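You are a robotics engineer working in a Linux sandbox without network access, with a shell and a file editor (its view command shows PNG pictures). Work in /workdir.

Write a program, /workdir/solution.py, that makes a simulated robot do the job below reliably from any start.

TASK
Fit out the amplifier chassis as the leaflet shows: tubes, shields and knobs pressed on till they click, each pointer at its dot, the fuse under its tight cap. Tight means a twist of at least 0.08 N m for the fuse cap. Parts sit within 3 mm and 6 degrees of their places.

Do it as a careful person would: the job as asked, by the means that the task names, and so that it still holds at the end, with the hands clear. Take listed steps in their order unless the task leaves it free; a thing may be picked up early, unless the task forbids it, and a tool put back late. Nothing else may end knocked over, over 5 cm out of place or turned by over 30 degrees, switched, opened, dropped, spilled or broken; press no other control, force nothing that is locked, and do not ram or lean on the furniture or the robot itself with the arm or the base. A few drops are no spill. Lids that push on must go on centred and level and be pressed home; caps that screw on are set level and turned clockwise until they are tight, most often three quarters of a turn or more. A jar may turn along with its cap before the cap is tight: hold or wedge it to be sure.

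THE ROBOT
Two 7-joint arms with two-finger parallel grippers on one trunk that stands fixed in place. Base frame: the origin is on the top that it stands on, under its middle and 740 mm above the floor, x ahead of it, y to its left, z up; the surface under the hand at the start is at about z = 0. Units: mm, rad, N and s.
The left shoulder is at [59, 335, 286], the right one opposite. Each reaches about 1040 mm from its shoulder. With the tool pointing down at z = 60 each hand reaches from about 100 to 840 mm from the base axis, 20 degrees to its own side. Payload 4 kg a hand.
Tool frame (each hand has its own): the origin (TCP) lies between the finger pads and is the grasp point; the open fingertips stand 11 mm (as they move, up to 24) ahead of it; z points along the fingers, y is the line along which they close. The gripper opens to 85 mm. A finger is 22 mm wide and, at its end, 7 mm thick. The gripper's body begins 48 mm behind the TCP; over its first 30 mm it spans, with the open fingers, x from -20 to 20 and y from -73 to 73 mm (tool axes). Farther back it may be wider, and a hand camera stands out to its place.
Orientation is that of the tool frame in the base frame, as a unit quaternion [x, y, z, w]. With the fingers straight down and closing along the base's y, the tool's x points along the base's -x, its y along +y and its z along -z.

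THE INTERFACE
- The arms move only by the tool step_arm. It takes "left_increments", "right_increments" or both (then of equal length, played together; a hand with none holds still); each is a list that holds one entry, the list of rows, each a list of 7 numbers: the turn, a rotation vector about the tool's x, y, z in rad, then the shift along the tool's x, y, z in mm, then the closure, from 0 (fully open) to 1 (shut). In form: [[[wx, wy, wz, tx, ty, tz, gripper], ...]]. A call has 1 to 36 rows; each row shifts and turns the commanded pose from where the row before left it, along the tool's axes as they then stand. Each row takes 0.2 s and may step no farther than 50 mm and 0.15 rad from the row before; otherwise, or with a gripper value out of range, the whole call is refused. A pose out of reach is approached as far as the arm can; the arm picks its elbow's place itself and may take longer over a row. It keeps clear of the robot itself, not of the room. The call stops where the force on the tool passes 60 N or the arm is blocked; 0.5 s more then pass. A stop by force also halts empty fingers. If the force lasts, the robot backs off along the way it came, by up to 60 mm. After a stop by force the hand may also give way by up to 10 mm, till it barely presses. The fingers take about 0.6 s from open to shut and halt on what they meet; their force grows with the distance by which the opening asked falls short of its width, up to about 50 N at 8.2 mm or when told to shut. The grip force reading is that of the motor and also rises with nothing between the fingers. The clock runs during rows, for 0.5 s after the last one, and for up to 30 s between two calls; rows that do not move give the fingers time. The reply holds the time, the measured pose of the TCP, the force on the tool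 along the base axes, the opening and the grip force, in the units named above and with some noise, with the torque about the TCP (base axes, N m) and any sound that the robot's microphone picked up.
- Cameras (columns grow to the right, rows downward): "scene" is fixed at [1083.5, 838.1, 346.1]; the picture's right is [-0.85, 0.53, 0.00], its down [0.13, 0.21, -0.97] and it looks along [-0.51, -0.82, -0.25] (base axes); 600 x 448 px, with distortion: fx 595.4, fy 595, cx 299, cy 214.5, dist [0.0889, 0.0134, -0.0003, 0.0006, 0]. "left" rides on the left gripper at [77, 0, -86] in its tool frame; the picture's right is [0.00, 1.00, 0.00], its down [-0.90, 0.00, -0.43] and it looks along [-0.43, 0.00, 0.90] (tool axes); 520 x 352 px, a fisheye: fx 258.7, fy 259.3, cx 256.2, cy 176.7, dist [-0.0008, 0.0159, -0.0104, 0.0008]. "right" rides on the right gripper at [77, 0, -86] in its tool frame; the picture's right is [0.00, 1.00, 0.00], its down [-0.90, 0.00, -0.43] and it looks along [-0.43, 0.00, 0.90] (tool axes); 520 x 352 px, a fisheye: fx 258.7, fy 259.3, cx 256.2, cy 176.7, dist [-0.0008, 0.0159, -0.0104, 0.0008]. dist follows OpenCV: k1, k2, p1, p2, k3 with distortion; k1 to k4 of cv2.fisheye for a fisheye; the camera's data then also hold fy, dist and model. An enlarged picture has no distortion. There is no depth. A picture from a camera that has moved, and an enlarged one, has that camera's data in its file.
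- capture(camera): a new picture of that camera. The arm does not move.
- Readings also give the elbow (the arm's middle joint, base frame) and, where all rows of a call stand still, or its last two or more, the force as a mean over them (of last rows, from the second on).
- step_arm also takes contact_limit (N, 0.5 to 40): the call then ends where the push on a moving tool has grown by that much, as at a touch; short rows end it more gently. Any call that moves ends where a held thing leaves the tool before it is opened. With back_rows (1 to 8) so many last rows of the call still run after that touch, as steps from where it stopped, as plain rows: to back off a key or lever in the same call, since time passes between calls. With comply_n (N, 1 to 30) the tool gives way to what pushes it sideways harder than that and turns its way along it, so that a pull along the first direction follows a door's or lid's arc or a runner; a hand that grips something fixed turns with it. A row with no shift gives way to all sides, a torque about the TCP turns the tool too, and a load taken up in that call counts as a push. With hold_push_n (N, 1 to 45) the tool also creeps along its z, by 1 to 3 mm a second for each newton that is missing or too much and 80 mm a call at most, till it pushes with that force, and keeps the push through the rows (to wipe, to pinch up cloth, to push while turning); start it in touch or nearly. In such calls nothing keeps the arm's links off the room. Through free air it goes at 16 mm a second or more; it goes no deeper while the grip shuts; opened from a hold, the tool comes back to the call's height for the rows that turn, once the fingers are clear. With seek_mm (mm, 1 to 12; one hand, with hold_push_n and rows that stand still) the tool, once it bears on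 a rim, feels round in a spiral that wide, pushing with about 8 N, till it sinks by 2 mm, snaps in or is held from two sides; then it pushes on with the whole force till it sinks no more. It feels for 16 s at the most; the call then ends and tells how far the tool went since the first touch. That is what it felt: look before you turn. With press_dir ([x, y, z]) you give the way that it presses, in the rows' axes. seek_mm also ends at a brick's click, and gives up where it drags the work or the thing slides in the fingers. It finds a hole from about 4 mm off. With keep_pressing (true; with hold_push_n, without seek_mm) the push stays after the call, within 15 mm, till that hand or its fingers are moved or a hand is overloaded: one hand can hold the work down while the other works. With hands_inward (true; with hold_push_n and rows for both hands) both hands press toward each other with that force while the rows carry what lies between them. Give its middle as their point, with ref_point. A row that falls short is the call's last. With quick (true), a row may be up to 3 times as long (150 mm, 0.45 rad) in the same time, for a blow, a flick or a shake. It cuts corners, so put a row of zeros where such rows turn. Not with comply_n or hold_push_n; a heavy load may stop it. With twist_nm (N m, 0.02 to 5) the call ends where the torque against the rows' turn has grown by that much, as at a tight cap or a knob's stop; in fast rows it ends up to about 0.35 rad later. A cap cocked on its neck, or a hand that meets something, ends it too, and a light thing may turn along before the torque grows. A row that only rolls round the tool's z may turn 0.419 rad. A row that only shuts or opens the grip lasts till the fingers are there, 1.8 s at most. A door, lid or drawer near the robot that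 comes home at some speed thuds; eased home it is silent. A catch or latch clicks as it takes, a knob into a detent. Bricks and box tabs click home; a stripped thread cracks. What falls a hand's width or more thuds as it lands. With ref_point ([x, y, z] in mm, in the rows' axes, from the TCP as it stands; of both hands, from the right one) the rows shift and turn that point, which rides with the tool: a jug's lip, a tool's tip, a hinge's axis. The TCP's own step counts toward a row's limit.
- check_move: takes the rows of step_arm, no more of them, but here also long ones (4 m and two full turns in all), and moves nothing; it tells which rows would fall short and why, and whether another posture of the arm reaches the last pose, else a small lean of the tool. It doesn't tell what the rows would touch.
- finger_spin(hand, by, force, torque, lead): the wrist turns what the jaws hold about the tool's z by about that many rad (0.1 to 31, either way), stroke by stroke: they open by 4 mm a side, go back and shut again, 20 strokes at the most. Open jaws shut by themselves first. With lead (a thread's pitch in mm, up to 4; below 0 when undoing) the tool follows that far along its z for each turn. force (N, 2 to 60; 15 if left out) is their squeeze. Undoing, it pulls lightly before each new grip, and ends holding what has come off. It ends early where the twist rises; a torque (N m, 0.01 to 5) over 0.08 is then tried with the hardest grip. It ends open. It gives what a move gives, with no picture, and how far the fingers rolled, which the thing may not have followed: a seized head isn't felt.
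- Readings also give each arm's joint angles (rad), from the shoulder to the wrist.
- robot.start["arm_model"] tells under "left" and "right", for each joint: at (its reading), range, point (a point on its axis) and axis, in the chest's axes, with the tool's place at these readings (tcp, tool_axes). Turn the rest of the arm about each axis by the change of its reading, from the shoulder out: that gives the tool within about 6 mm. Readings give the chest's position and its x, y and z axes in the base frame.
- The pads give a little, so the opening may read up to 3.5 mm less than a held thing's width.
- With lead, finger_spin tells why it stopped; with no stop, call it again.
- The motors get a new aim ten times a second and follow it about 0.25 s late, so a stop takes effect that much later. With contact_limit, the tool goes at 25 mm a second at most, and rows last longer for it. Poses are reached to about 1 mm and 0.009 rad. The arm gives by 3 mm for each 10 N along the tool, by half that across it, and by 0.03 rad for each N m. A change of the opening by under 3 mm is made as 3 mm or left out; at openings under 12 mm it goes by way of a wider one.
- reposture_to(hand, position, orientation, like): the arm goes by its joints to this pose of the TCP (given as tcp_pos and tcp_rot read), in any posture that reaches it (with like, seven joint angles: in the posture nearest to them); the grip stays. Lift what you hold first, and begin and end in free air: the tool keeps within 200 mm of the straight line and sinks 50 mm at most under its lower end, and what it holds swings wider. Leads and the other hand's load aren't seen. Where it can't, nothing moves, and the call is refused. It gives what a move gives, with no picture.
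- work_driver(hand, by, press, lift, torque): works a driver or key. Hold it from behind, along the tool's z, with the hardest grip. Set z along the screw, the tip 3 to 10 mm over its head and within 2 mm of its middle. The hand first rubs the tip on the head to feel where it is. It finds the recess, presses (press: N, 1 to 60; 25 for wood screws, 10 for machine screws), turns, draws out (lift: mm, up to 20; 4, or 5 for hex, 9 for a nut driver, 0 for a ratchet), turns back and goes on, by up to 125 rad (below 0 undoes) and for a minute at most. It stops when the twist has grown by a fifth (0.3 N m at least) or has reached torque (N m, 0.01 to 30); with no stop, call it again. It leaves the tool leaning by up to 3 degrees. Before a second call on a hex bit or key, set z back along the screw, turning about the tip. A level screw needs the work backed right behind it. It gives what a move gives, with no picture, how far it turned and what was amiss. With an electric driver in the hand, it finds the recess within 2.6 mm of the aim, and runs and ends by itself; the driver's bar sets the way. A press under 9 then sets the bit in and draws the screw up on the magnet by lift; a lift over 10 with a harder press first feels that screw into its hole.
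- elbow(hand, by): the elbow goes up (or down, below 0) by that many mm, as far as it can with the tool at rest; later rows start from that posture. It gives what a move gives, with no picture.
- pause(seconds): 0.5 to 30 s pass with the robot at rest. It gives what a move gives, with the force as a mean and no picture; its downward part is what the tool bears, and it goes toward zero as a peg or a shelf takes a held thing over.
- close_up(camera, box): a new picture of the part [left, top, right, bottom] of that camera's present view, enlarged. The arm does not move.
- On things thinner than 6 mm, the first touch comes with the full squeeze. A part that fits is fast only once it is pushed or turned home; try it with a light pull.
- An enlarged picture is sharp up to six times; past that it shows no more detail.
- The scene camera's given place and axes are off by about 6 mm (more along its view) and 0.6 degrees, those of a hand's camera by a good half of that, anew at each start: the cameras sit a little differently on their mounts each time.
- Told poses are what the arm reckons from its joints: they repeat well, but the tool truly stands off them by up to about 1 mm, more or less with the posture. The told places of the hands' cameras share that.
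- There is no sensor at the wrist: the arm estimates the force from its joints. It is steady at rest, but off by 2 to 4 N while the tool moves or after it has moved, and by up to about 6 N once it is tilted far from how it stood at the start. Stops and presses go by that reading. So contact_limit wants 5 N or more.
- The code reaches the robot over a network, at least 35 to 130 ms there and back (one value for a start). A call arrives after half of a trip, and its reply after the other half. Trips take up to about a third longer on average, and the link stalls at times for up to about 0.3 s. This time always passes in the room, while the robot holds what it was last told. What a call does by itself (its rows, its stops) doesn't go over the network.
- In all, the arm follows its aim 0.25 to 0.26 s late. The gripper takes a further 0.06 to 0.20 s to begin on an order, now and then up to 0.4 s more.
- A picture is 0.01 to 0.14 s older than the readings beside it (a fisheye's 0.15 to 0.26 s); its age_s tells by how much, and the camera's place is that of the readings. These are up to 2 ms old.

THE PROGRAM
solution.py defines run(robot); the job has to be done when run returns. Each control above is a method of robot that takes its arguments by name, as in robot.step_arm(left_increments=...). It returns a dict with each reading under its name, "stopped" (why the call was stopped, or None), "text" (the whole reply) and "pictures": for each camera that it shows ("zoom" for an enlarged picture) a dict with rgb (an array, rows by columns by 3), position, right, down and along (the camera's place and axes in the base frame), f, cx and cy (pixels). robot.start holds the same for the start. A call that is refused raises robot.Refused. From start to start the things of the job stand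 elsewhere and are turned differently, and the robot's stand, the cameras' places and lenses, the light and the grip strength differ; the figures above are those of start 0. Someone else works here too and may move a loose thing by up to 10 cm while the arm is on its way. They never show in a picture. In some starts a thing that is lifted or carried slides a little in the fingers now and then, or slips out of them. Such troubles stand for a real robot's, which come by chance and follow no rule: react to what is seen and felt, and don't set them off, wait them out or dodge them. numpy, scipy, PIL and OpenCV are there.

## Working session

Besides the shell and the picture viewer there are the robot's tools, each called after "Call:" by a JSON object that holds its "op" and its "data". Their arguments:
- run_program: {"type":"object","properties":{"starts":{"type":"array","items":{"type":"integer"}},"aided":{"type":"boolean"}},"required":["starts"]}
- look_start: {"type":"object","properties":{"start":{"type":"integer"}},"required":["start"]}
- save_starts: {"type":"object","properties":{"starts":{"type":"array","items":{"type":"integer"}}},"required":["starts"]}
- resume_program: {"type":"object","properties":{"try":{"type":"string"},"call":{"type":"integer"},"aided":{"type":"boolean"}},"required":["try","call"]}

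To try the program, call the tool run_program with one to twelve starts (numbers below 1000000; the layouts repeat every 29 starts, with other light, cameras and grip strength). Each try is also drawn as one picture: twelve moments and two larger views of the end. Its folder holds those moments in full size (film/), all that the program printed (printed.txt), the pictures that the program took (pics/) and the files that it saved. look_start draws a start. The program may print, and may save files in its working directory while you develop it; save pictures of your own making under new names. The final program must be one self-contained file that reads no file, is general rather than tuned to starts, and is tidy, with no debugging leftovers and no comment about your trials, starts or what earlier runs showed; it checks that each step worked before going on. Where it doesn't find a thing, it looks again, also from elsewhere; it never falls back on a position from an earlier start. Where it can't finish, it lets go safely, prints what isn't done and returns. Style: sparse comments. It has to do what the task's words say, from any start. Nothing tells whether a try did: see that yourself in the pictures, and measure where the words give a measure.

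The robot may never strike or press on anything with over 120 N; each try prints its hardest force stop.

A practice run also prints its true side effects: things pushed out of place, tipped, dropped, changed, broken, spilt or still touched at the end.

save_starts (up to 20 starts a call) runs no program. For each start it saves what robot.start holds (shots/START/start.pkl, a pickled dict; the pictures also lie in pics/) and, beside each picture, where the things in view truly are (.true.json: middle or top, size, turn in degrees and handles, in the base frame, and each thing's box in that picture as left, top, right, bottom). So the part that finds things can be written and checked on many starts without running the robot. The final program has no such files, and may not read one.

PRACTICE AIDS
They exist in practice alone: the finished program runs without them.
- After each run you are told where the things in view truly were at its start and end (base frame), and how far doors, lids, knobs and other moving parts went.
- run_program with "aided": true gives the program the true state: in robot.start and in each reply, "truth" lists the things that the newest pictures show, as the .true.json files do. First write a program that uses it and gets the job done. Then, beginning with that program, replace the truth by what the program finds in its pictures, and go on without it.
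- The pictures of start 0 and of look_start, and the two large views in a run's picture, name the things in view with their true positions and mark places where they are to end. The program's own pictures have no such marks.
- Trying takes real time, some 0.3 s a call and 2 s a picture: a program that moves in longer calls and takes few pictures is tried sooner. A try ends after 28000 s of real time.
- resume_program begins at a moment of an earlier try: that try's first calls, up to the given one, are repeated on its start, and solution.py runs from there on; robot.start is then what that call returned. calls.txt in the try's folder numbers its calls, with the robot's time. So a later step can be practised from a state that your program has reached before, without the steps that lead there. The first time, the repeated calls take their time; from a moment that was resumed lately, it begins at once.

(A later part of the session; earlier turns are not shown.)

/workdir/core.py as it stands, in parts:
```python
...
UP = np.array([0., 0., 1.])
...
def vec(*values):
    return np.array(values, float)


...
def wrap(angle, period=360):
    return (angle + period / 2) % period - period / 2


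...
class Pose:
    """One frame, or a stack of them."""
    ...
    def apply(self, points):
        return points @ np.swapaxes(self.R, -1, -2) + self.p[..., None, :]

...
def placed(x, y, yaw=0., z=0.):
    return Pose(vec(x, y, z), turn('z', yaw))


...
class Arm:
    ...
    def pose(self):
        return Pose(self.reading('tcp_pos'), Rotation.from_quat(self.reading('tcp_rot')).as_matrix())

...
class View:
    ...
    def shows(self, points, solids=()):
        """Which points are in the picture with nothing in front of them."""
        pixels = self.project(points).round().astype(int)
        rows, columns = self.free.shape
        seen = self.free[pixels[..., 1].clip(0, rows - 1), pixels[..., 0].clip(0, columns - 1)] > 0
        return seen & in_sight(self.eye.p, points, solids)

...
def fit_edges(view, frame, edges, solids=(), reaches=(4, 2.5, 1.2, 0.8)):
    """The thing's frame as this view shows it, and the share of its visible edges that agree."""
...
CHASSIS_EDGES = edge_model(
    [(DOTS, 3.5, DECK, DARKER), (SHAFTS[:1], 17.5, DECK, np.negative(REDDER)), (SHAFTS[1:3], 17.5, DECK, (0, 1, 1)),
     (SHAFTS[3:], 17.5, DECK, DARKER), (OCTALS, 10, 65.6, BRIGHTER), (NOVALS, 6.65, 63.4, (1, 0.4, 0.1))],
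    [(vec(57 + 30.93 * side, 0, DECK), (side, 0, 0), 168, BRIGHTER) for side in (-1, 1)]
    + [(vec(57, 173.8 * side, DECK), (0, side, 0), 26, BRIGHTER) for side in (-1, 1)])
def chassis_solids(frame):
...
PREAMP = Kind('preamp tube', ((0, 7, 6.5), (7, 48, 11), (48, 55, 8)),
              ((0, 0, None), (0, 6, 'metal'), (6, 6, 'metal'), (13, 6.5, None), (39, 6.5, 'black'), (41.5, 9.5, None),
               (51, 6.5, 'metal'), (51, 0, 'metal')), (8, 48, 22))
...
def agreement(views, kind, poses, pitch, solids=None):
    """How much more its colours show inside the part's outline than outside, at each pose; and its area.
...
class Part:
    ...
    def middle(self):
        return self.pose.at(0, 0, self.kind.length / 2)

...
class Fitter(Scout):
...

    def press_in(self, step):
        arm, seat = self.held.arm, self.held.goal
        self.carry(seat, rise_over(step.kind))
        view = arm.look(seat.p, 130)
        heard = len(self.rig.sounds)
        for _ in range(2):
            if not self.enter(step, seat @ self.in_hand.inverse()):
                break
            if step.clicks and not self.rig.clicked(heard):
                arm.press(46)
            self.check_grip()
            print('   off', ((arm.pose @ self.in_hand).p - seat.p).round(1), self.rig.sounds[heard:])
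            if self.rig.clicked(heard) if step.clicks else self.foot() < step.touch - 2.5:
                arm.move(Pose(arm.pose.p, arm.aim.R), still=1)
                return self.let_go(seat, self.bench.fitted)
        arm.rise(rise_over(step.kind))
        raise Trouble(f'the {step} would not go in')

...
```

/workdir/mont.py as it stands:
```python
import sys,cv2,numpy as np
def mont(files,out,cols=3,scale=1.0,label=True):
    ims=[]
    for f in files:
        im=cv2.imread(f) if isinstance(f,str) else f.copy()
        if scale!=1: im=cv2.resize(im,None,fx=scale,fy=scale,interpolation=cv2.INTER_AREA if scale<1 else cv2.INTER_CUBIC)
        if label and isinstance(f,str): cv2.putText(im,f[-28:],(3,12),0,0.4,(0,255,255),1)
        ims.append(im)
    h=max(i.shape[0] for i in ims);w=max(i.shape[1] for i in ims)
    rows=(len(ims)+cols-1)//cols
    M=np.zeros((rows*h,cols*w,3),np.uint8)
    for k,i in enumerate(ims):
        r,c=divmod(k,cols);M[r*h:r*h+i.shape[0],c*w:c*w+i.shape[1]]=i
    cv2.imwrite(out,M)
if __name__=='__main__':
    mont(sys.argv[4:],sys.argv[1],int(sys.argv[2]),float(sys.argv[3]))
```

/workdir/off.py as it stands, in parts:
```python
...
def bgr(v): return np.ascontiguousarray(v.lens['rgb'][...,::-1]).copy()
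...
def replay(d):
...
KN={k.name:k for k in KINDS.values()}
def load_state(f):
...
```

```bash
cd /workdir && sed -n '/^38[0-9] /,$p' runs/027_start2/moves.txt | cut -c1-330 | (head -22; echo ...; tail -16); echo; tail -12 runs/027_start0/moves.txt | cut -c1-400
```

```text
380 repo l 667.4 [615.2, 102.3, 354.2] e [0.1, -0.3, 0.2] F [-0.2, 2.7, -0.7] Mz -0.1 gap 41.2 q [0.4, 0.6, -0.0, 1.0, 0.0, 1.4, -0.0] ('dq', 0.04) 
381 step l 668.2 [615.1, 102.6, 354.4] e [0.0, 0.0, 0.4] F [-0.1, 2.7, -0.7] Mz -0.09 gap 41.2 q [0.4, 0.6, -0.0, 1.0, 0.0, 1.4, -0.0]  
383 repo l 670.6 [693.1, 404.3, 353.5] e [-0.5, 0.8, -0.5] F [-2.1, 1.1, 0.5] Mz -0.08 gap 41.2 q [-0.1, 0.7, 0.0, 0.8, -0.0, 1.5, 0.0] ('dq', 0.0) 
384 step l 671.4 [693.2, 403.9, 353.9] e [-0.4, 0.4, -0.1] F [-2.1, 1.1, 0.5] Mz -0.07 gap 41.2 q [-0.1, 0.7, 0.0, 0.8, -0.0, 1.5, 0.0]  
387 repo l 674.1 [553.7, 365.1, 354.7] e [0.4, -0.0, 0.7] F [-0.1, 1.5, -0.9] Mz 0.07 gap 41.2 q [-0.1, 0.3, -0.0, 1.4, 0.0, 1.3, -0.0] ('dq', 0.03) 
388 step l 674.9 [553.6, 365.0, 354.2] e [0.3, -0.1, 0.2] F [-0.1, 1.6, -1.1] Mz 0.07 gap 41.2 q [-0.1, 0.3, -0.0, 1.4, 0.0, 1.3, -0.0]  
391 repo l 677.0 [425.1, 446.5, 354.7] e [-0.4, 0.2, 0.7] F [-0.9, 0.9, 0.5] Mz -0.06 gap 41.2 q [-0.2, 0.0, 0.1, 1.7, 0.0, 1.2, 0.0] ('dq', 0.07) 
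392 step l 677.8 [425.6, 446.3, 354.6] e [0.1, 0.0, 0.6] F [-0.9, 0.8, 0.6] Mz -0.05 gap 41.2 q [-0.2, 0.0, 0.1, 1.7, 0.0, 1.2, 0.0]  
395 repo l 680.4 [420.7, 216.9, 503.9] e [0.2, -0.3, -0.0] F [-1.2, 1.8, -0.3] Mz 0.06 gap 41.2 q [0.1, 0.0, -0.2, 1.2, 0.0, 1.7, -0.0] ('dq', 0.22) 
396 step l 681.2 [420.7, 217.0, 503.9] e [0.2, -0.2, -0.0] F [-1.1, 1.8, -0.3] Mz 0.06 gap 41.2 q [0.1, 0.0, -0.2, 1.2, 0.0, 1.7, -0.0]  
398 repo l 684.0 [330.1, 520.5, 419.7] e [0.1, 0.5, -0.3] F [-0.6, 2.5, -0.7] Mz -0.08 gap 41.2 q [-0.5, -0.1, 0.1, 1.6, -0.0, 1.5, 0.1] ('dq', 0.09) 
399 step l 684.8 [330.4, 520.1, 419.9] e [0.4, 0.1, -0.1] F [-0.4, 2.3, -1.0] Mz -0.06 gap 41.2 q [-0.5, -0.1, 0.1, 1.6, -0.0, 1.5, 0.1]  
400 repo r 688.2 [423.7, -128.0, 503.7] e [-0.4, 0.8, 0.2] F [0.2, 2.1, 2.1] Mz -0.05 gap 12.0 q [0.5, 0.1, -0.1, 1.1, 0.0, 1.7, 0.0] ('dq', 0.06) 
401 step r 689.1 [424.0, -128.5, 503.6] e [-0.1, 0.3, 0.1] F [0.2, 2.0, 2.0] Mz -0.05 gap 12.0 q [0.5, 0.1, -0.1, 1.1, 0.0, 1.7, 0.0]  
403 repo r 691.2 [655.1, -153.8, 352.8] e [0.5, -0.3, -0.8] F [-2.4, 1.6, -0.1] Mz 0.01 gap 12.0 q [0.3, 0.6, 0.0, 0.9, -0.0, 1.4, 0.0] ('dq', 0.02) 
404 step r 692.1 [654.6, -153.6, 353.5] e [0.0, -0.1, -0.1] F [-1.9, 0.2, 0.2] Mz -0.01 gap 12.0 q [0.3, 0.6, 0.0, 0.9, -0.0, 1.4, 0.0]  
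407 repo r 694.7 [504.9, -184.7, 353.8] e [-0.1, -0.1, 0.2] F [0.1, 1.5, 0.0] Mz -0.07 gap 12.0 q [0.3, 0.2, -0.0, 1.5, 0.0, 1.2, 0.0] ('dq', 0.01) 
408 step r 695.5 [505.0, -184.5, 353.6] e [0.0, 0.1, -0.0] F [1.1, 1.7, -1.4] Mz -0.01 gap 12.0 q [0.3, 0.2, -0.0, 1.5, 0.0, 1.2, 0.0]  
411 repo r 697.7 [632.0, -351.3, 353.9] e [-0.2, -0.2, 0.3] F [-0.3, 0.1, 0.9] Mz 0.04 gap 12.0 q [-0.0, 0.5, 0.0, 1.1, -0.0, 1.4, 0.0] ('dq', 0.01) 
412 step r 698.5 [632.1, -351.2, 353.8] e [-0.1, -0.1, 0.2] F [-0.4, 0.0, 0.6] Mz 0.02 gap 12.0 q [-0.0, 0.5, 0.0, 1.1, -0.0, 1.4, 0.0]  
415 repo r 700.9 [492.4, -332.5, 354.3] e [0.2, -0.2, 0.7] F [-0.1, 1.9, -0.4] Mz -0.06 gap 12.0 q [-0.0, 0.1, -0.0, 1.6, -0.0, 1.2, 0.0] ('dq', 0.01) 
416 step r 701.7 [492.1, -332.4, 353.8] e [-0.1, -0.1, 0.2] F [-0.5, 1.7, 0.4] Mz -0.02 gap 12.0 q [-0.0, 0.1, -0.0, 1.6, -0.0, 1.2, 0.0]  
...

443 step l 763.5 [538.8, 340.5, 153.9] e [0.4, 0.2, -0.5] F [0.0, -0.3, -1.0] Mz -0.04 gap 38.4 q [-0.0, 0.7, 0.0, 1.4, -0.0, 1.3, 0.0]  
444 repo l 765.8 [550.9, 371.4, 77.8] e [-0.4, 0.0, -0.3] F [2.5, -3.2, -2.8] Mz 0.04 gap 38.4 q [-0.4, 1.1, 0.0, 1.0, -0.5, 1.7, -0.5] ('dq', 0.01) 
445 step l 766.5 [551.0, 371.2, 78.1] e [-0.3, -0.2, 0.0] F [2.5, -3.2, -2.8] Mz 0.06 gap 38.4 q [-0.4, 1.1, 0.0, 1.0, -0.5, 1.7, -0.5]  
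447 step l 769.0 [551.7, 371.3, 31.1] e [0.4, -0.1, 0.0] F [3.3, -2.4, -2.8] Mz 0.19 gap 38.4 q [-0.4, 1.2, 0.0, 1.0, -0.5, 1.6, -0.5]  
448 step l 770.0 [551.6, 371.6, 28.6] e [0.3, 0.2, 0.5] F [4.2, -2.4, -3.1] Mz 0.24 gap 38.4 q [-0.4, 1.2, 0.0, 1.0, -0.5, 1.6, -0.5]  
449 step l 771.1 [551.5, 371.6, 28.4] e [0.2, 0.2, 0.3] F [4.1, -2.5, -3.1] Mz 0.24 gap 29.2 q [-0.4, 1.2, 0.0, 1.0, -0.5, 1.6, -0.5]  
450 step l 772.9 [550.6, 371.0, 78.9] e [-0.7, -0.4, 0.8] F [3.5, -1.6, -2.8] Mz 0.25 gap 29.2 q [-0.4, 1.1, 0.0, 1.0, -0.5, 1.7, -0.5]  
451 repo l 774.5 [565.1, 355.1, 91.3] e [-80.0, 233.9, -238.0] F [2.6, -1.9, -1.0] Mz 0.26 gap 0.0 q [-0.3, 1.1, 0.1, 0.9, -0.4, 1.7, -0.5] ('dq', 2.0) ['stopped (left hand): the held thing left the tool; the commanded pose is now the measured one']
452 repo l 775.5 [551.6, 372.1, 78.6] e [0.1, 0.5, 0.2] F [3.6, -4.3, -2.6] Mz 0.22 gap 0.0 q [-0.4, 1.1, 0.0, 1.0, -0.4, 1.7, -0.5] ('dq', 0.0) 
453 step l 776.2 [551.4, 371.8, 78.3] e [-0.1, 0.2, -0.1] F [3.6, -4.0, -2.6] Mz 0.1 gap 0.0 q [-0.4, 1.1, 0.0, 1.0, -0.4, 1.7, -0.5]  
454 repo l 780.0 [329.8, 519.5, 420.0] e [-0.2, -0.5, 0.0] F [-0.7, -0.2, -1.8] Mz -0.05 gap 0.0 q [-0.6, -0.1, 0.1, 1.6, -0.0, 1.5, 0.1] ('dq', 0.08) 
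455 step l 780.8 [330.1, 519.6, 419.8] e [0.1, -0.4, -0.2] F [-0.7, -0.3, -1.7] Mz -0.05 gap 0.0 q [-0.6, -0.1, 0.1, 1.6, -0.0, 1.5, 0.1]  
```

```bash
cd /workdir && tail -16 runs/027_start2/moves.txt | cut -c1-330; grep -n "^37[0-9] " runs/027_start2/moves.txt | cut -c1-200;  tail -20 runs/027_start2/calls.txt | cut -c1-200
```

```text
422 repo r 717.2 [526.2, -357.9, 309.4] e [-0.1, 0.0, 0.1] F [-0.2, 1.0, -1.1] Mz 0.01 gap 12.0 q [-0.1, 0.5, -0.0, 1.1, 0.0, 1.7, 0.0] ('dq', 0.02) 
423 repo r 719.2 [526.1, -358.0, 168.6] e [-0.2, -0.1, -0.8] F [-1.1, 0.3, 0.4] Mz 0.09 gap 12.0 q [-0.1, 0.6, -0.0, 1.4, 0.0, 1.3, 0.0] ('dq', 0.02) 
424 step r 720.0 [526.1, -357.9, 169.1] e [-0.2, 0.0, -0.3] F [-1.1, 0.2, 0.5] Mz 0.09 gap 12.0 q [-0.1, 0.6, -0.0, 1.4, 0.0, 1.3, 0.0]  
426 repo r 722.1 [525.8, -358.0, 309.8] e [0.2, -0.2, 0.8] F [-0.5, 1.1, -1.2] Mz 0.21 gap 12.0 q [-0.1, 0.5, -0.0, 1.1, 0.0, 1.7, 0.0] ('dq', 0.01) 
427 repo r 727.4 [448.4, -281.6, 396.7] e [-0.5, -0.1, 0.4] F [-1.2, 1.2, -0.8] Mz -0.02 gap 12.0 q [0.4, 0.1, 0.0, 1.5, 0.3, 1.5, -1.5] ('dq', 0.01) 
428 repo r 729.9 [482.3, -285.9, 284.2] e [2.4, 2.5, 27.9] F [-8.7, 3.7, 52.3] Mz 0.13 gap 12.0 q [0.4, 0.2, 0.0, 1.7, 0.4, 1.1, -1.7] ('dq', 0.06) 
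429 repo r 731.6 [497.5, -287.1, 311.2] e [-2.8, -1.2, -112.4] F [-0.1, 0.8, -1.1] Mz -0.01 gap 10.0 q [0.4, 0.3, 0.0, 1.6, 0.4, 1.2, -1.6] ('dq', 0.32) ['stopped (right hand): the held thing left the tool; the commanded pose is now the measured one']
430 repo r 733.8 [497.3, -286.7, 450.9] e [0.1, -0.1, 0.1] F [-1.0, 1.5, -1.5] Mz -0.01 gap 13.2 q [0.4, 0.2, 0.0, 1.2, 0.4, 1.6, -1.4] ('dq', 0.04) 
431 repo r 738.7 [526.1, -358.4, 169.4] e [-0.2, -0.5, 0.0] F [-1.0, 3.2, -1.3] Mz 0.08 gap 13.2 q [-0.1, 0.6, 0.0, 1.4, -0.0, 1.3, 0.0] ('dq', 0.0) 
432 step r 739.5 [526.1, -358.3, 169.7] e [-0.2, -0.4, 0.3] F [-0.9, 3.2, -1.2] Mz 0.1 gap 13.2 q [-0.1, 0.6, 0.0, 1.4, -0.0, 1.3, 0.0]  
434 repo r 741.7 [526.4, -357.6, 309.9] e [0.2, 0.2, 0.2] F [-2.3, -0.6, -1.5] Mz 0.09 gap 13.2 q [-0.1, 0.5, 0.0, 1.1, -0.0, 1.7, 0.0] ('dq', 0.0) 
435 repo r 746.9 [448.7, -281.0, 396.2] e [-0.2, 0.5, -0.1] F [0.0, 0.7, -0.8] Mz 0.08 gap 13.2 q [0.4, 0.1, 0.0, 1.5, 0.3, 1.5, -1.5] ('dq', 0.05) 
436 repo r 749.4 [481.4, -285.9, 280.2] e [1.5, 2.5, 23.9] F [-8.8, 2.8, 45.2] Mz 0.47 gap 15.6 q [0.4, 0.3, 0.0, 1.7, 0.4, 1.1, -1.7] ('dq', 0.06) 
437 repo r 751.2 [497.1, -286.4, 323.2] e [15.7, -0.3, -156.3] F [-0.3, 2.5, 0.1] Mz 0.1 gap 10.0 q [0.4, 0.3, 0.0, 1.6, 0.4, 1.3, -1.6] ('dq', 0.46) ['stopped (right hand): the held thing left the tool; the commanded pose is now the measured one']
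438 repo r 756.8 [329.7, -520.1, 420.3] e [-0.3, -0.1, 0.3] F [-1.3, 2.7, -0.3] Mz -0.0 gap 12.8 q [-0.5, -0.1, 0.1, 1.6, -0.0, 1.5, 0.1] ('dq', 0.1) 
439 step r 757.6 [329.9, -519.9, 420.0] e [-0.1, 0.1, 0.0] F [-1.2, 2.6, -0.2] Mz 0.0 gap 12.8 q [-0.5, -0.1, 0.1, 1.6, -0.0, 1.5, 0.1]  
303:370 step r 647.6 [645.1, -425.4, 30.3] e [0.3, 0.1, 0.5] F [-0.1, 0.7, 0.1] Mz 0.04 gap 12.0 q [-0.2, 0.9, 0.0, 1.3, -0.0, 0.9, -1.1]  
304:371 step r 649.5 [644.3, -425.3, 80.2] e [-0.5, 0.2, 0.4] F [-0.3, 2.0, -2.6] Mz 0.1 gap 12.0 q [-0.2, 0.9, 0.0, 1.2, -0.0, 1.0, -1.1]  
305:372 repo r 653.9 [597.7, -420.8, 144.9] e [0.0, 0.6, 0.1] F [0.5, 0.4, 0.9] Mz 0.05 gap 12.0 q [-0.2, 0.6, -0.0, 1.6, 0.0, 0.7, -0.0] ('dq', 0.02) 
306:373 step r 654.7 [597.7, -420.9, 144.7] e [0.0, 0.5, -0.1] F [0.6, 0.2, 0.9] Mz 0.04 gap 12.0 q [-0.2, 0.6, -0.0, 1.6, 0.0, 0.7, -0.0]  
307:375 repo r 658.3 [655.8, -430.9, 153.0] e [0.3, 0.1, 0.1] F [-1.1, 1.0, -1.5] Mz 0.19 gap 12.0 q [-0.2, 1.0, 0.0, 0.7, -0.0, 1.6, 0.0] ('dq', 0.0) 
308:376 step r 659.1 [655.8, -431.0, 153.0] e [0.3, 0.0, 0.1] F [-1.0, 0.9, -1.4] Mz 0.17 gap 12.0 q [-0.2, 1.0, 0.0, 0.7, -0.0, 1.6, 0.0]  
309:378 repo r 663.1 [329.6, -519.8, 420.1] e [-0.4, 0.2, 0.1] F [-0.2, 2.5, -0.5] Mz 0.03 gap 12.0 q [-0.6, -0.1, 0.1, 1.6, -0.0, 1.5, 0.1] ('dq', 0.07) 
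310:379 step r 664.0 [329.8, -520.1, 420.3] e [-0.2, -0.1, 0.3] F [-0.4, 2.6, -0.4] Mz 0.02 gap 12.0 q [-0.6, -0.1, 0.1, 1.6, -0.0, 1.5, 0.1]  
420 705.0 s step_arm
421 705.1 s capture
422 717.2 s reposture_to
423 719.2 s reposture_to
424 720.0 s step_arm
425 720.1 s close_up
426 722.1 s reposture_to
427 727.4 s reposture_to
428 729.9 s reposture_to
429 731.6 s reposture_to
430 733.8 s reposture_to
431 738.7 s reposture_to
432 739.5 s step_arm
433 739.6 s close_up
434 741.7 s reposture_to
435 746.9 s reposture_to
436 749.4 s reposture_to
437 751.2 s reposture_to
438 756.8 s reposture_to
439 757.6 s step_arm
```

View /workdir/runs/027_start2/film.png

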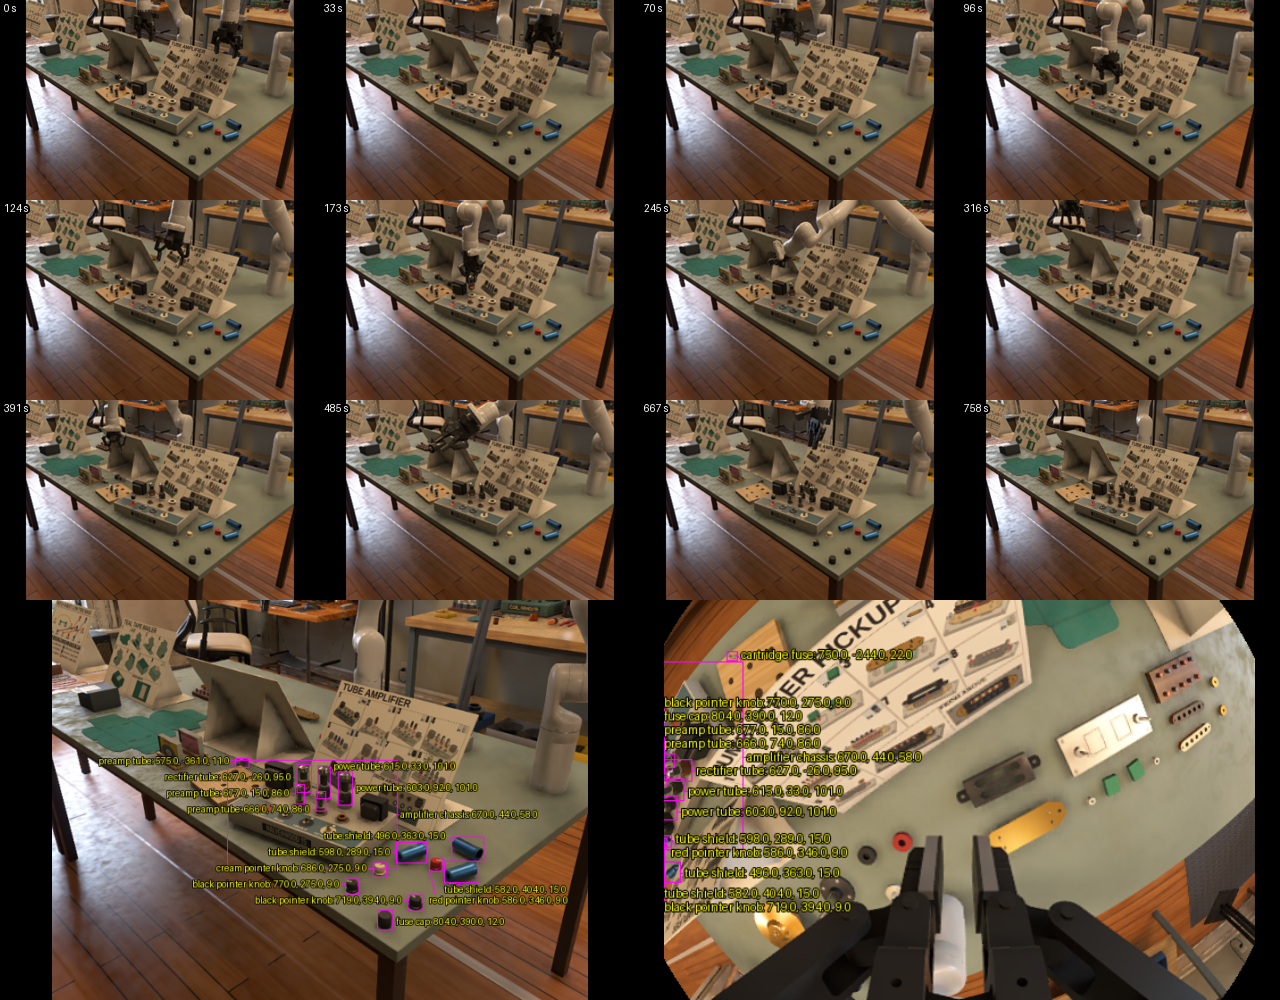

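```bash
cd /workdir && cat > t30.py <<'E'
from off import *
import sys
for f in sorted(glob.glob(sys.argv[1]+'/s*.pkl'))[-5:]:
    F=load_state(f);print(f[-9:],[(l.p[:2].round().tolist(),round(l.yaw)) for l in F.bench.leaflets],[(p.kind.name[:4],p.middle[:2].round().tolist(),round(p.score,2)) for p in F.bench.loose if p.kind is PREAMP])
E
python3 t30.py runs/027_start2; grep -n "" runs/027_start2/printed.txt | head -24 | cut -c1-200
```

```text
s0371.pkl [([425.0, -479.0], 0), ([418.0, 61.0], -179)] [('prea', [646.0, -428.0], np.float64(0.68))]
s0421.pkl [([424.0, -479.0], 0), ([419.0, 60.0], -179)] [('prea', [576.0, -360.0], np.float64(0.68)), ('prea', [516.0, -356.0], np.float64(0.34))]
s0428.pkl [([424.0, -479.0], 0), ([419.0, 60.0], -179)] [('prea', [576.0, -360.0], np.float64(0.68)), ('prea', [516.0, -356.0], np.float64(0.34))]
s0429.pkl [([424.0, -479.0], 0), ([419.0, 60.0], -179)] [('prea', [576.0, -360.0], np.float64(0.68)), ('prea', [516.0, -356.0], np.float64(0.34))]
s0436.pkl [([424.0, -479.0], 0), ([419.0, 60.0], -179)] [('prea', [576.0, -360.0], np.float64(0.68)), ('prea', [516.0, -356.0], np.float64(0.34))]
1:== call 90 cpu 18
2:rectifier tube at (-58, -60) right seat [ 641. -258.   48.]  8
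3:   [pick] true-believed [-0.8  0.1  0. ] tilt 0 / 0.0 yaw 
4:   [held] true-believed [-0.3 -0.5  0. ] tilt 0 / 0.1 yaw 
5:   off [-0.6  1.  -0. ] ['heard: snap']
6:== call 125 cpu 20
7:power tube at (-58, 0) left seat [ 560. -264.   16.] L 9
8:   [pick] true-believed [-1.5  1.4 -0.5] tilt 92 / 92.0 yaw 
9:  REFUSED 148 [619.  43. 288.] [ 0.16  0.85  0.01  0.83 -0.69  1.59 -1.37] [0.6, 1.056, -0.035, 1.318, -1.452, 0.621, 2.073] reposture_to was refused: it found no way there; nothing moved
10:   [held] true-believed [-0.6 -1.5 -1.6] tilt 1 / 0.1 yaw 
11:   blocked at 69.2
12:  call 157 ['the left tool went since the first touch: [-0.5, 1.8, -10.3]']
13:   off [-0.2  1.8  1.9] ['heard: snap']
14:== call 160 cpu 22
15:power tube at (-58, 60) right shift [ 552. -399.   16.] L 22
16:   [pick] true-believed [ 0.5  1.4 -0.5] tilt 92 / 92.0 yaw 
17:power tube at (-58, 60): the fingers shut to 32.4 mm on the power tube; trying again
18:power tube at (-58, 60) right shift [ 552. -401.   16.] L 22
19:   [pick] true-believed [-0.5  2.9 -0.5] tilt 92 / 92.0 yaw 
20:power tube at (-58, 60): the fingers shut to 32.4 mm on the power tube; trying again
21:power tube at (-58, 60) right shift [ 553. -399.   16.] L 22
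22:   [pick] true-believed [ 0.   1.4 -0.5] tilt 92 / 92.0 yaw 
23:power tube at (-58, 60): the fingers shut to 32.4 mm on the power tube; trying again
24:power tube at (-58, 60) right shift [ 554. -398.   16.] L 22
```

```bash
cd /workdir && export OMP_NUM_THREADS=1 OPENBLAS_NUM_THREADS=1 && cat > t31.py <<'E'
from off import *
import sys
def noted(v):
    n=v.d['note'];return n and Part(KN[n[0]],Pose(np.array(n[1]),np.array(n[2])))
ims=[]
for d in sys.argv[1:]:
    s,rig,V,C,wide,close=replay(d)
    S=sorted(glob.glob(d+'/s*.pkl'));ST=[load_state(f) for f in S]
    for i,v in enumerate(V):
        F=[f for f in ST if f.d['n']<=i]
        if not F: continue
        b=F[-1].bench;p=noted(v)
        if v.d['tag']=='press_in':
            sol=[x for q in b.fitted+[p] for x in q.solids]+chassis_solids(C)[1:5]
            fr,sh=fit_edges(v,b.chassis,CHASSIS_EDGES,sol)
            seen=v.shows(b.chassis.apply(CHASSIS_EDGES[0])+UP,sol).sum()
            print(s,i+1,'hover',p.kind.name,(fr.p-b.chassis.p).round(1),round(wrap(fr.yaw-b.chassis.yaw),1),round(sh,2),seen,[round(fit_edges(v,b.chassis@placed(*m),CHASSIS_EDGES,sol)[1],2) for m in((20,0),(0,30),(-30,40))])
            ims.append(bgr(v))
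        if v.d['tag']=='confirm':
            sc=agreement([v],p.kind,p.pose[None],2,b.screens)[0][0]
            print(s,i+1,'confirm',p.kind.name,'L'*p.lying,round(sc,2),[round(agreement([v],p.kind,(p.pose+vec(*m,0))[None],2,b.screens)[0][0],2) for m in((8,0),(0,8),(-8,0),(0,-8))])
mont(ims[:20],'v/m.png',5,0.55)
E
python3 t31.py runs/027_start0 runs/027_start2 runs/025_start9
```

```text
0 35 confirm rectifier tube  0.43 [np.float64(0.25), np.float64(0.14), np.float64(0.18), np.float64(0.11)]
0 36 hover rectifier tube [ 0.7 -0.7 -0. ] -0.0 1.0 232 [np.float64(0.13), np.float64(0.18), 0.0]
0 39 confirm power tube L 0.51 [np.float64(0.11), np.float64(0.23), np.float64(0.08), np.float64(0.24)]
0 40 hover power tube [ 0.6 -0.5  0.6] -0.1 0.84 267 [np.float64(0.16), np.float64(0.18), np.float64(0.1)]
0 43 confirm power tube L 0.57 [np.float64(0.2), np.float64(0.34), np.float64(0.26), np.float64(0.51)]
0 46 confirm power tube L 0.57 [np.float64(0.04), np.float64(0.36), np.float64(0.07), np.float64(0.35)]
0 47 hover power tube [-0.4 -0.3  0.7] -0.2 0.94 278 [np.float64(0.17), np.float64(0.28), 0.0]
0 50 confirm preamp tube  0.48 [np.float64(0.21), np.float64(0.17), np.float64(0.46), np.float64(-0.04)]
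0 51 hover preamp tube [ 0.3 -0.4  0.1] -0.0 1.0 289 [np.float64(0.12), np.float64(0.25), 0.0]
0 54 confirm preamp tube  0.49 [np.float64(0.09), np.float64(0.1), np.float64(0.52), np.float64(0.18)]
0 55 hover preamp tube [ 0.  -0.4  0.2] -0.0 1.0 265 [np.float64(0.12), np.float64(0.28), 0.0]
0 58 confirm preamp tube L 0.55 [np.float64(0.26), np.float64(0.15), np.float64(0.09), np.float64(0.31)]
0 61 confirm preamp tube L 0.54 [np.float64(0.19), np.float64(0.51), np.float64(0.04), np.float64(0.39)]
0 64 confirm preamp tube L 0.65 [np.float64(0.08), np.float64(0.5), np.float64(0.18), np.float64(0.28)]
0 65 hover preamp tube [-0.5  0.2  0.1] -0.0 0.96 151 [np.float64(0.13), np.float64(0.22), np.float64(0.09)]
0 68 confirm tube shield L 0.75 [np.float64(0.09), np.float64(0.7), np.float64(0.15), np.float64(0.65)]
0 69 hover tube shield [0.3 0.1 0.9] -0.1 0.97 33 [0.0, 0.0, 0.0]
0 72 confirm tube shield L 0.84 [np.float64(0.18), np.float64(0.54), np.float64(-0.04), np.float64(0.35)]
0 73 hover tube shield [0.1 0.2 1.1] -0.1 0.97 226 [np.float64(0.12), np.float64(0.27), np.float64(0.15)]
0 76 confirm tube shield L 0.88 [np.float64(0.81), np.float64(0.08), np.float64(0.77), np.float64(0.09)]
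0 79 confirm tube shield L 0.76 [np.float64(0.19), np.float64(0.52), np.float64(0.17), np.float64(0.55)]
2 35 confirm rectifier tube  0.44 [np.float64(0.27), np.float64(0.13), np.float64(0.16), np.float64(0.09)]
2 36 hover rectifier tube [-0.2  0.2  0.2] 0.0 1.0 243 [np.float64(0.12), np.float64(0.18), 0.0]
2 39 confirm power tube L 0.47 [np.float64(0.06), np.float64(0.21), np.float64(0.03), np.float64(0.39)]
2 40 hover power tube [-0.8 -0.6  0.1] -0.1 0.97 237 [np.float64(0.16), np.float64(0.19), np.float64(0.12)]
2 43 confirm power tube L 0.62 [np.float64(0.18), np.float64(0.62), np.float64(0.13), np.float64(0.52)]
2 46 confirm power tube L 0.64 [np.float64(0.19), np.float64(0.65), np.float64(0.18), np.float64(0.48)]
2 49 confirm power tube L 0.63 [np.float64(0.17), np.float64(0.63), np.float64(0.18), np.float64(0.52)]
2 52 confirm power tube L 0.63 [np.float64(0.18), np.float64(0.63), np.float64(0.22), np.float64(0.52)]
2 55 confirm power tube L 0.63 [np.float64(-0.04), np.float64(0.31), np.float64(0.1), np.float64(0.62)]
2 56 hover power tube [-0.5 -0.5  0.3] -0.0 0.96 268 [np.float64(0.14), np.float64(0.2), np.float64(0.08)]
2 59 confirm preamp tube  0.48 [np.float64(0.17), np.float64(-0.03), np.float64(0.35), np.float64(0.23)]
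2 60 hover preamp tube [-0.3  0.1  0.3] 0.0 1.0 293 [np.float64(0.08), np.float64(0.27), 0.0]
2 63 confirm preamp tube  0.47 [np.float64(0.24), np.float64(-0.08), np.float64(0.45), np.float64(0.2)]
2 64 hover preamp tube [-0.1  0.2  0.3] 0.0 1.0 267 [np.float64(0.1), np.float64(0.28), 0.0]
2 67 confirm preamp tube L 0.0 [np.float64(0.0), np.float64(0.0), np.float64(0.0), np.float64(0.0)]
9 29 confirm rectifier tube  0.43 [np.float64(0.08), np.float64(0.08), np.float64(0.28), np.float64(0.32)]
9 30 hover rectifier tube [-0.3  0.2  0. ] -0.0 0.99 188 [np.float64(0.14), np.float64(0.21), 0.0]
9 33 confirm power tube  0.58 [np.float64(0.34), np.float64(0.29), np.float64(0.31), np.float64(0.15)]
9 34 hover power tube [ 0.1 -0.  -0. ] 0.0 1.0 249 [np.float64(0.14), np.float64(0.14), np.float64(0.08)]
9 37 confirm power tube L 0.51 [np.float64(0.02), np.float64(0.07), np.float64(0.16), np.float64(0.19)]
9 38 hover power tube [0. 0. 0.] 0.0 0.0 0 [0.0, 0.0, 0.0]
9 41 confirm preamp tube  0.41 [np.float64(0.15), np.float64(0.25), np.float64(0.3), np.float64(0.1)]
9 42 hover preamp tube [ 0.1 -0.2  0.1] 0.0 0.99 288 [np.float64(0.12), np.float64(0.25), np.float64(0.11)]
9 45 confirm preamp tube  0.5 [np.float64(0.23), np.float64(0.23), np.float64(0.43), np.float64(0.06)]
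9 46 hover preamp tube [ 0.1 -0.1  0.4] 0.0 1.0 270 [np.float64(0.15), np.float64(0.23), 0.0]
9 49 confirm preamp tube L 0.52 [np.float64(0.45), np.float64(0.19), np.float64(0.38), np.float64(0.15)]
9 52 confirm preamp tube L 0.68 [np.float64(0.33), np.float64(0.48), np.float64(0.12), np.float64(0.23)]
9 53 hover preamp tube [-0.1  0.3  0.3] -0.1 0.99 151 [np.float64(0.12), np.float64(0.21), np.float64(0.1)]
9 56 confirm tube shield  0.9 [np.float64(0.51), np.float64(0.43), np.float64(0.18), np.float64(0.22)]
9 57 hover tube shield [-0.1 -0.1  0.2] -0.0 1.0 219 [np.float64(0.14), np.float64(0.26), np.float64(0.12)]
9 60 confirm tube shield  0.89 [np.float64(0.63), np.float64(0.19), np.float64(0.36), np.float64(0.19)]
9 61 hover tube shield [ 0.2 -0.   0.2] -0.0 1.0 221 [np.float64(0.14), np.float64(0.23), 0.0]
9 64 confirm tube shield L 0.79 [np.float64(0.3), np.float64(0.17), np.float64(0.43), np.float64(0.6)]
9 65 hover tube shield [0.2 0.  0.3] 0.0 0.95 92 [np.float64(0.18), np.float64(0.35), 0.0]
9 68 confirm tube shield L 0.77 [np.float64(0.33), np.float64(0.04), np.float64(0.33), np.float64(0.63)]
9 69 hover tube shield [0.1 0.1 0.4] 0.0 0.9 91 [np.float64(0.15), np.float64(0.35), 0.0]
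9 72 confirm tube shield L 0.78 [np.float64(0.32), np.float64(0.12), np.float64(0.44), np.float64(0.61)]
9 73 hover tube shield [ 0.  -0.2  0.5] 0.0 0.9 93 [np.float64(0.16), np.float64(0.34), 0.0]
9 76 confirm tube shield L 0.78 [np.float64(0.32), np.float64(0.05), np.float64(0.43), np.float64(0.61)]
9 77 hover tube shield [-0.2  0.1  0.3] -0.0 0.91 90 [np.float64(0.18), np.float64(0.35), 0.0]
9 80 confirm tube shield L 0.78 [np.float64(0.33), np.float64(-0.03), np.float64(0.36), np.float64(0.61)]
9 81 hover tube shield [ 0.  -0.   0.3] 0.0 0.96 92 [np.float64(0.17), np.float64(0.34), 0.0]
9 84 confirm tube shield L 0.78 [np.float64(0.31), np.float64(0.11), np.float64(0.51), np.float64(0.59)]
9 85 hover tube shield [ 0.2 -0.1  0.4] 0.1 0.96 91 [0.0, np.float64(0.33), 0.0]
```

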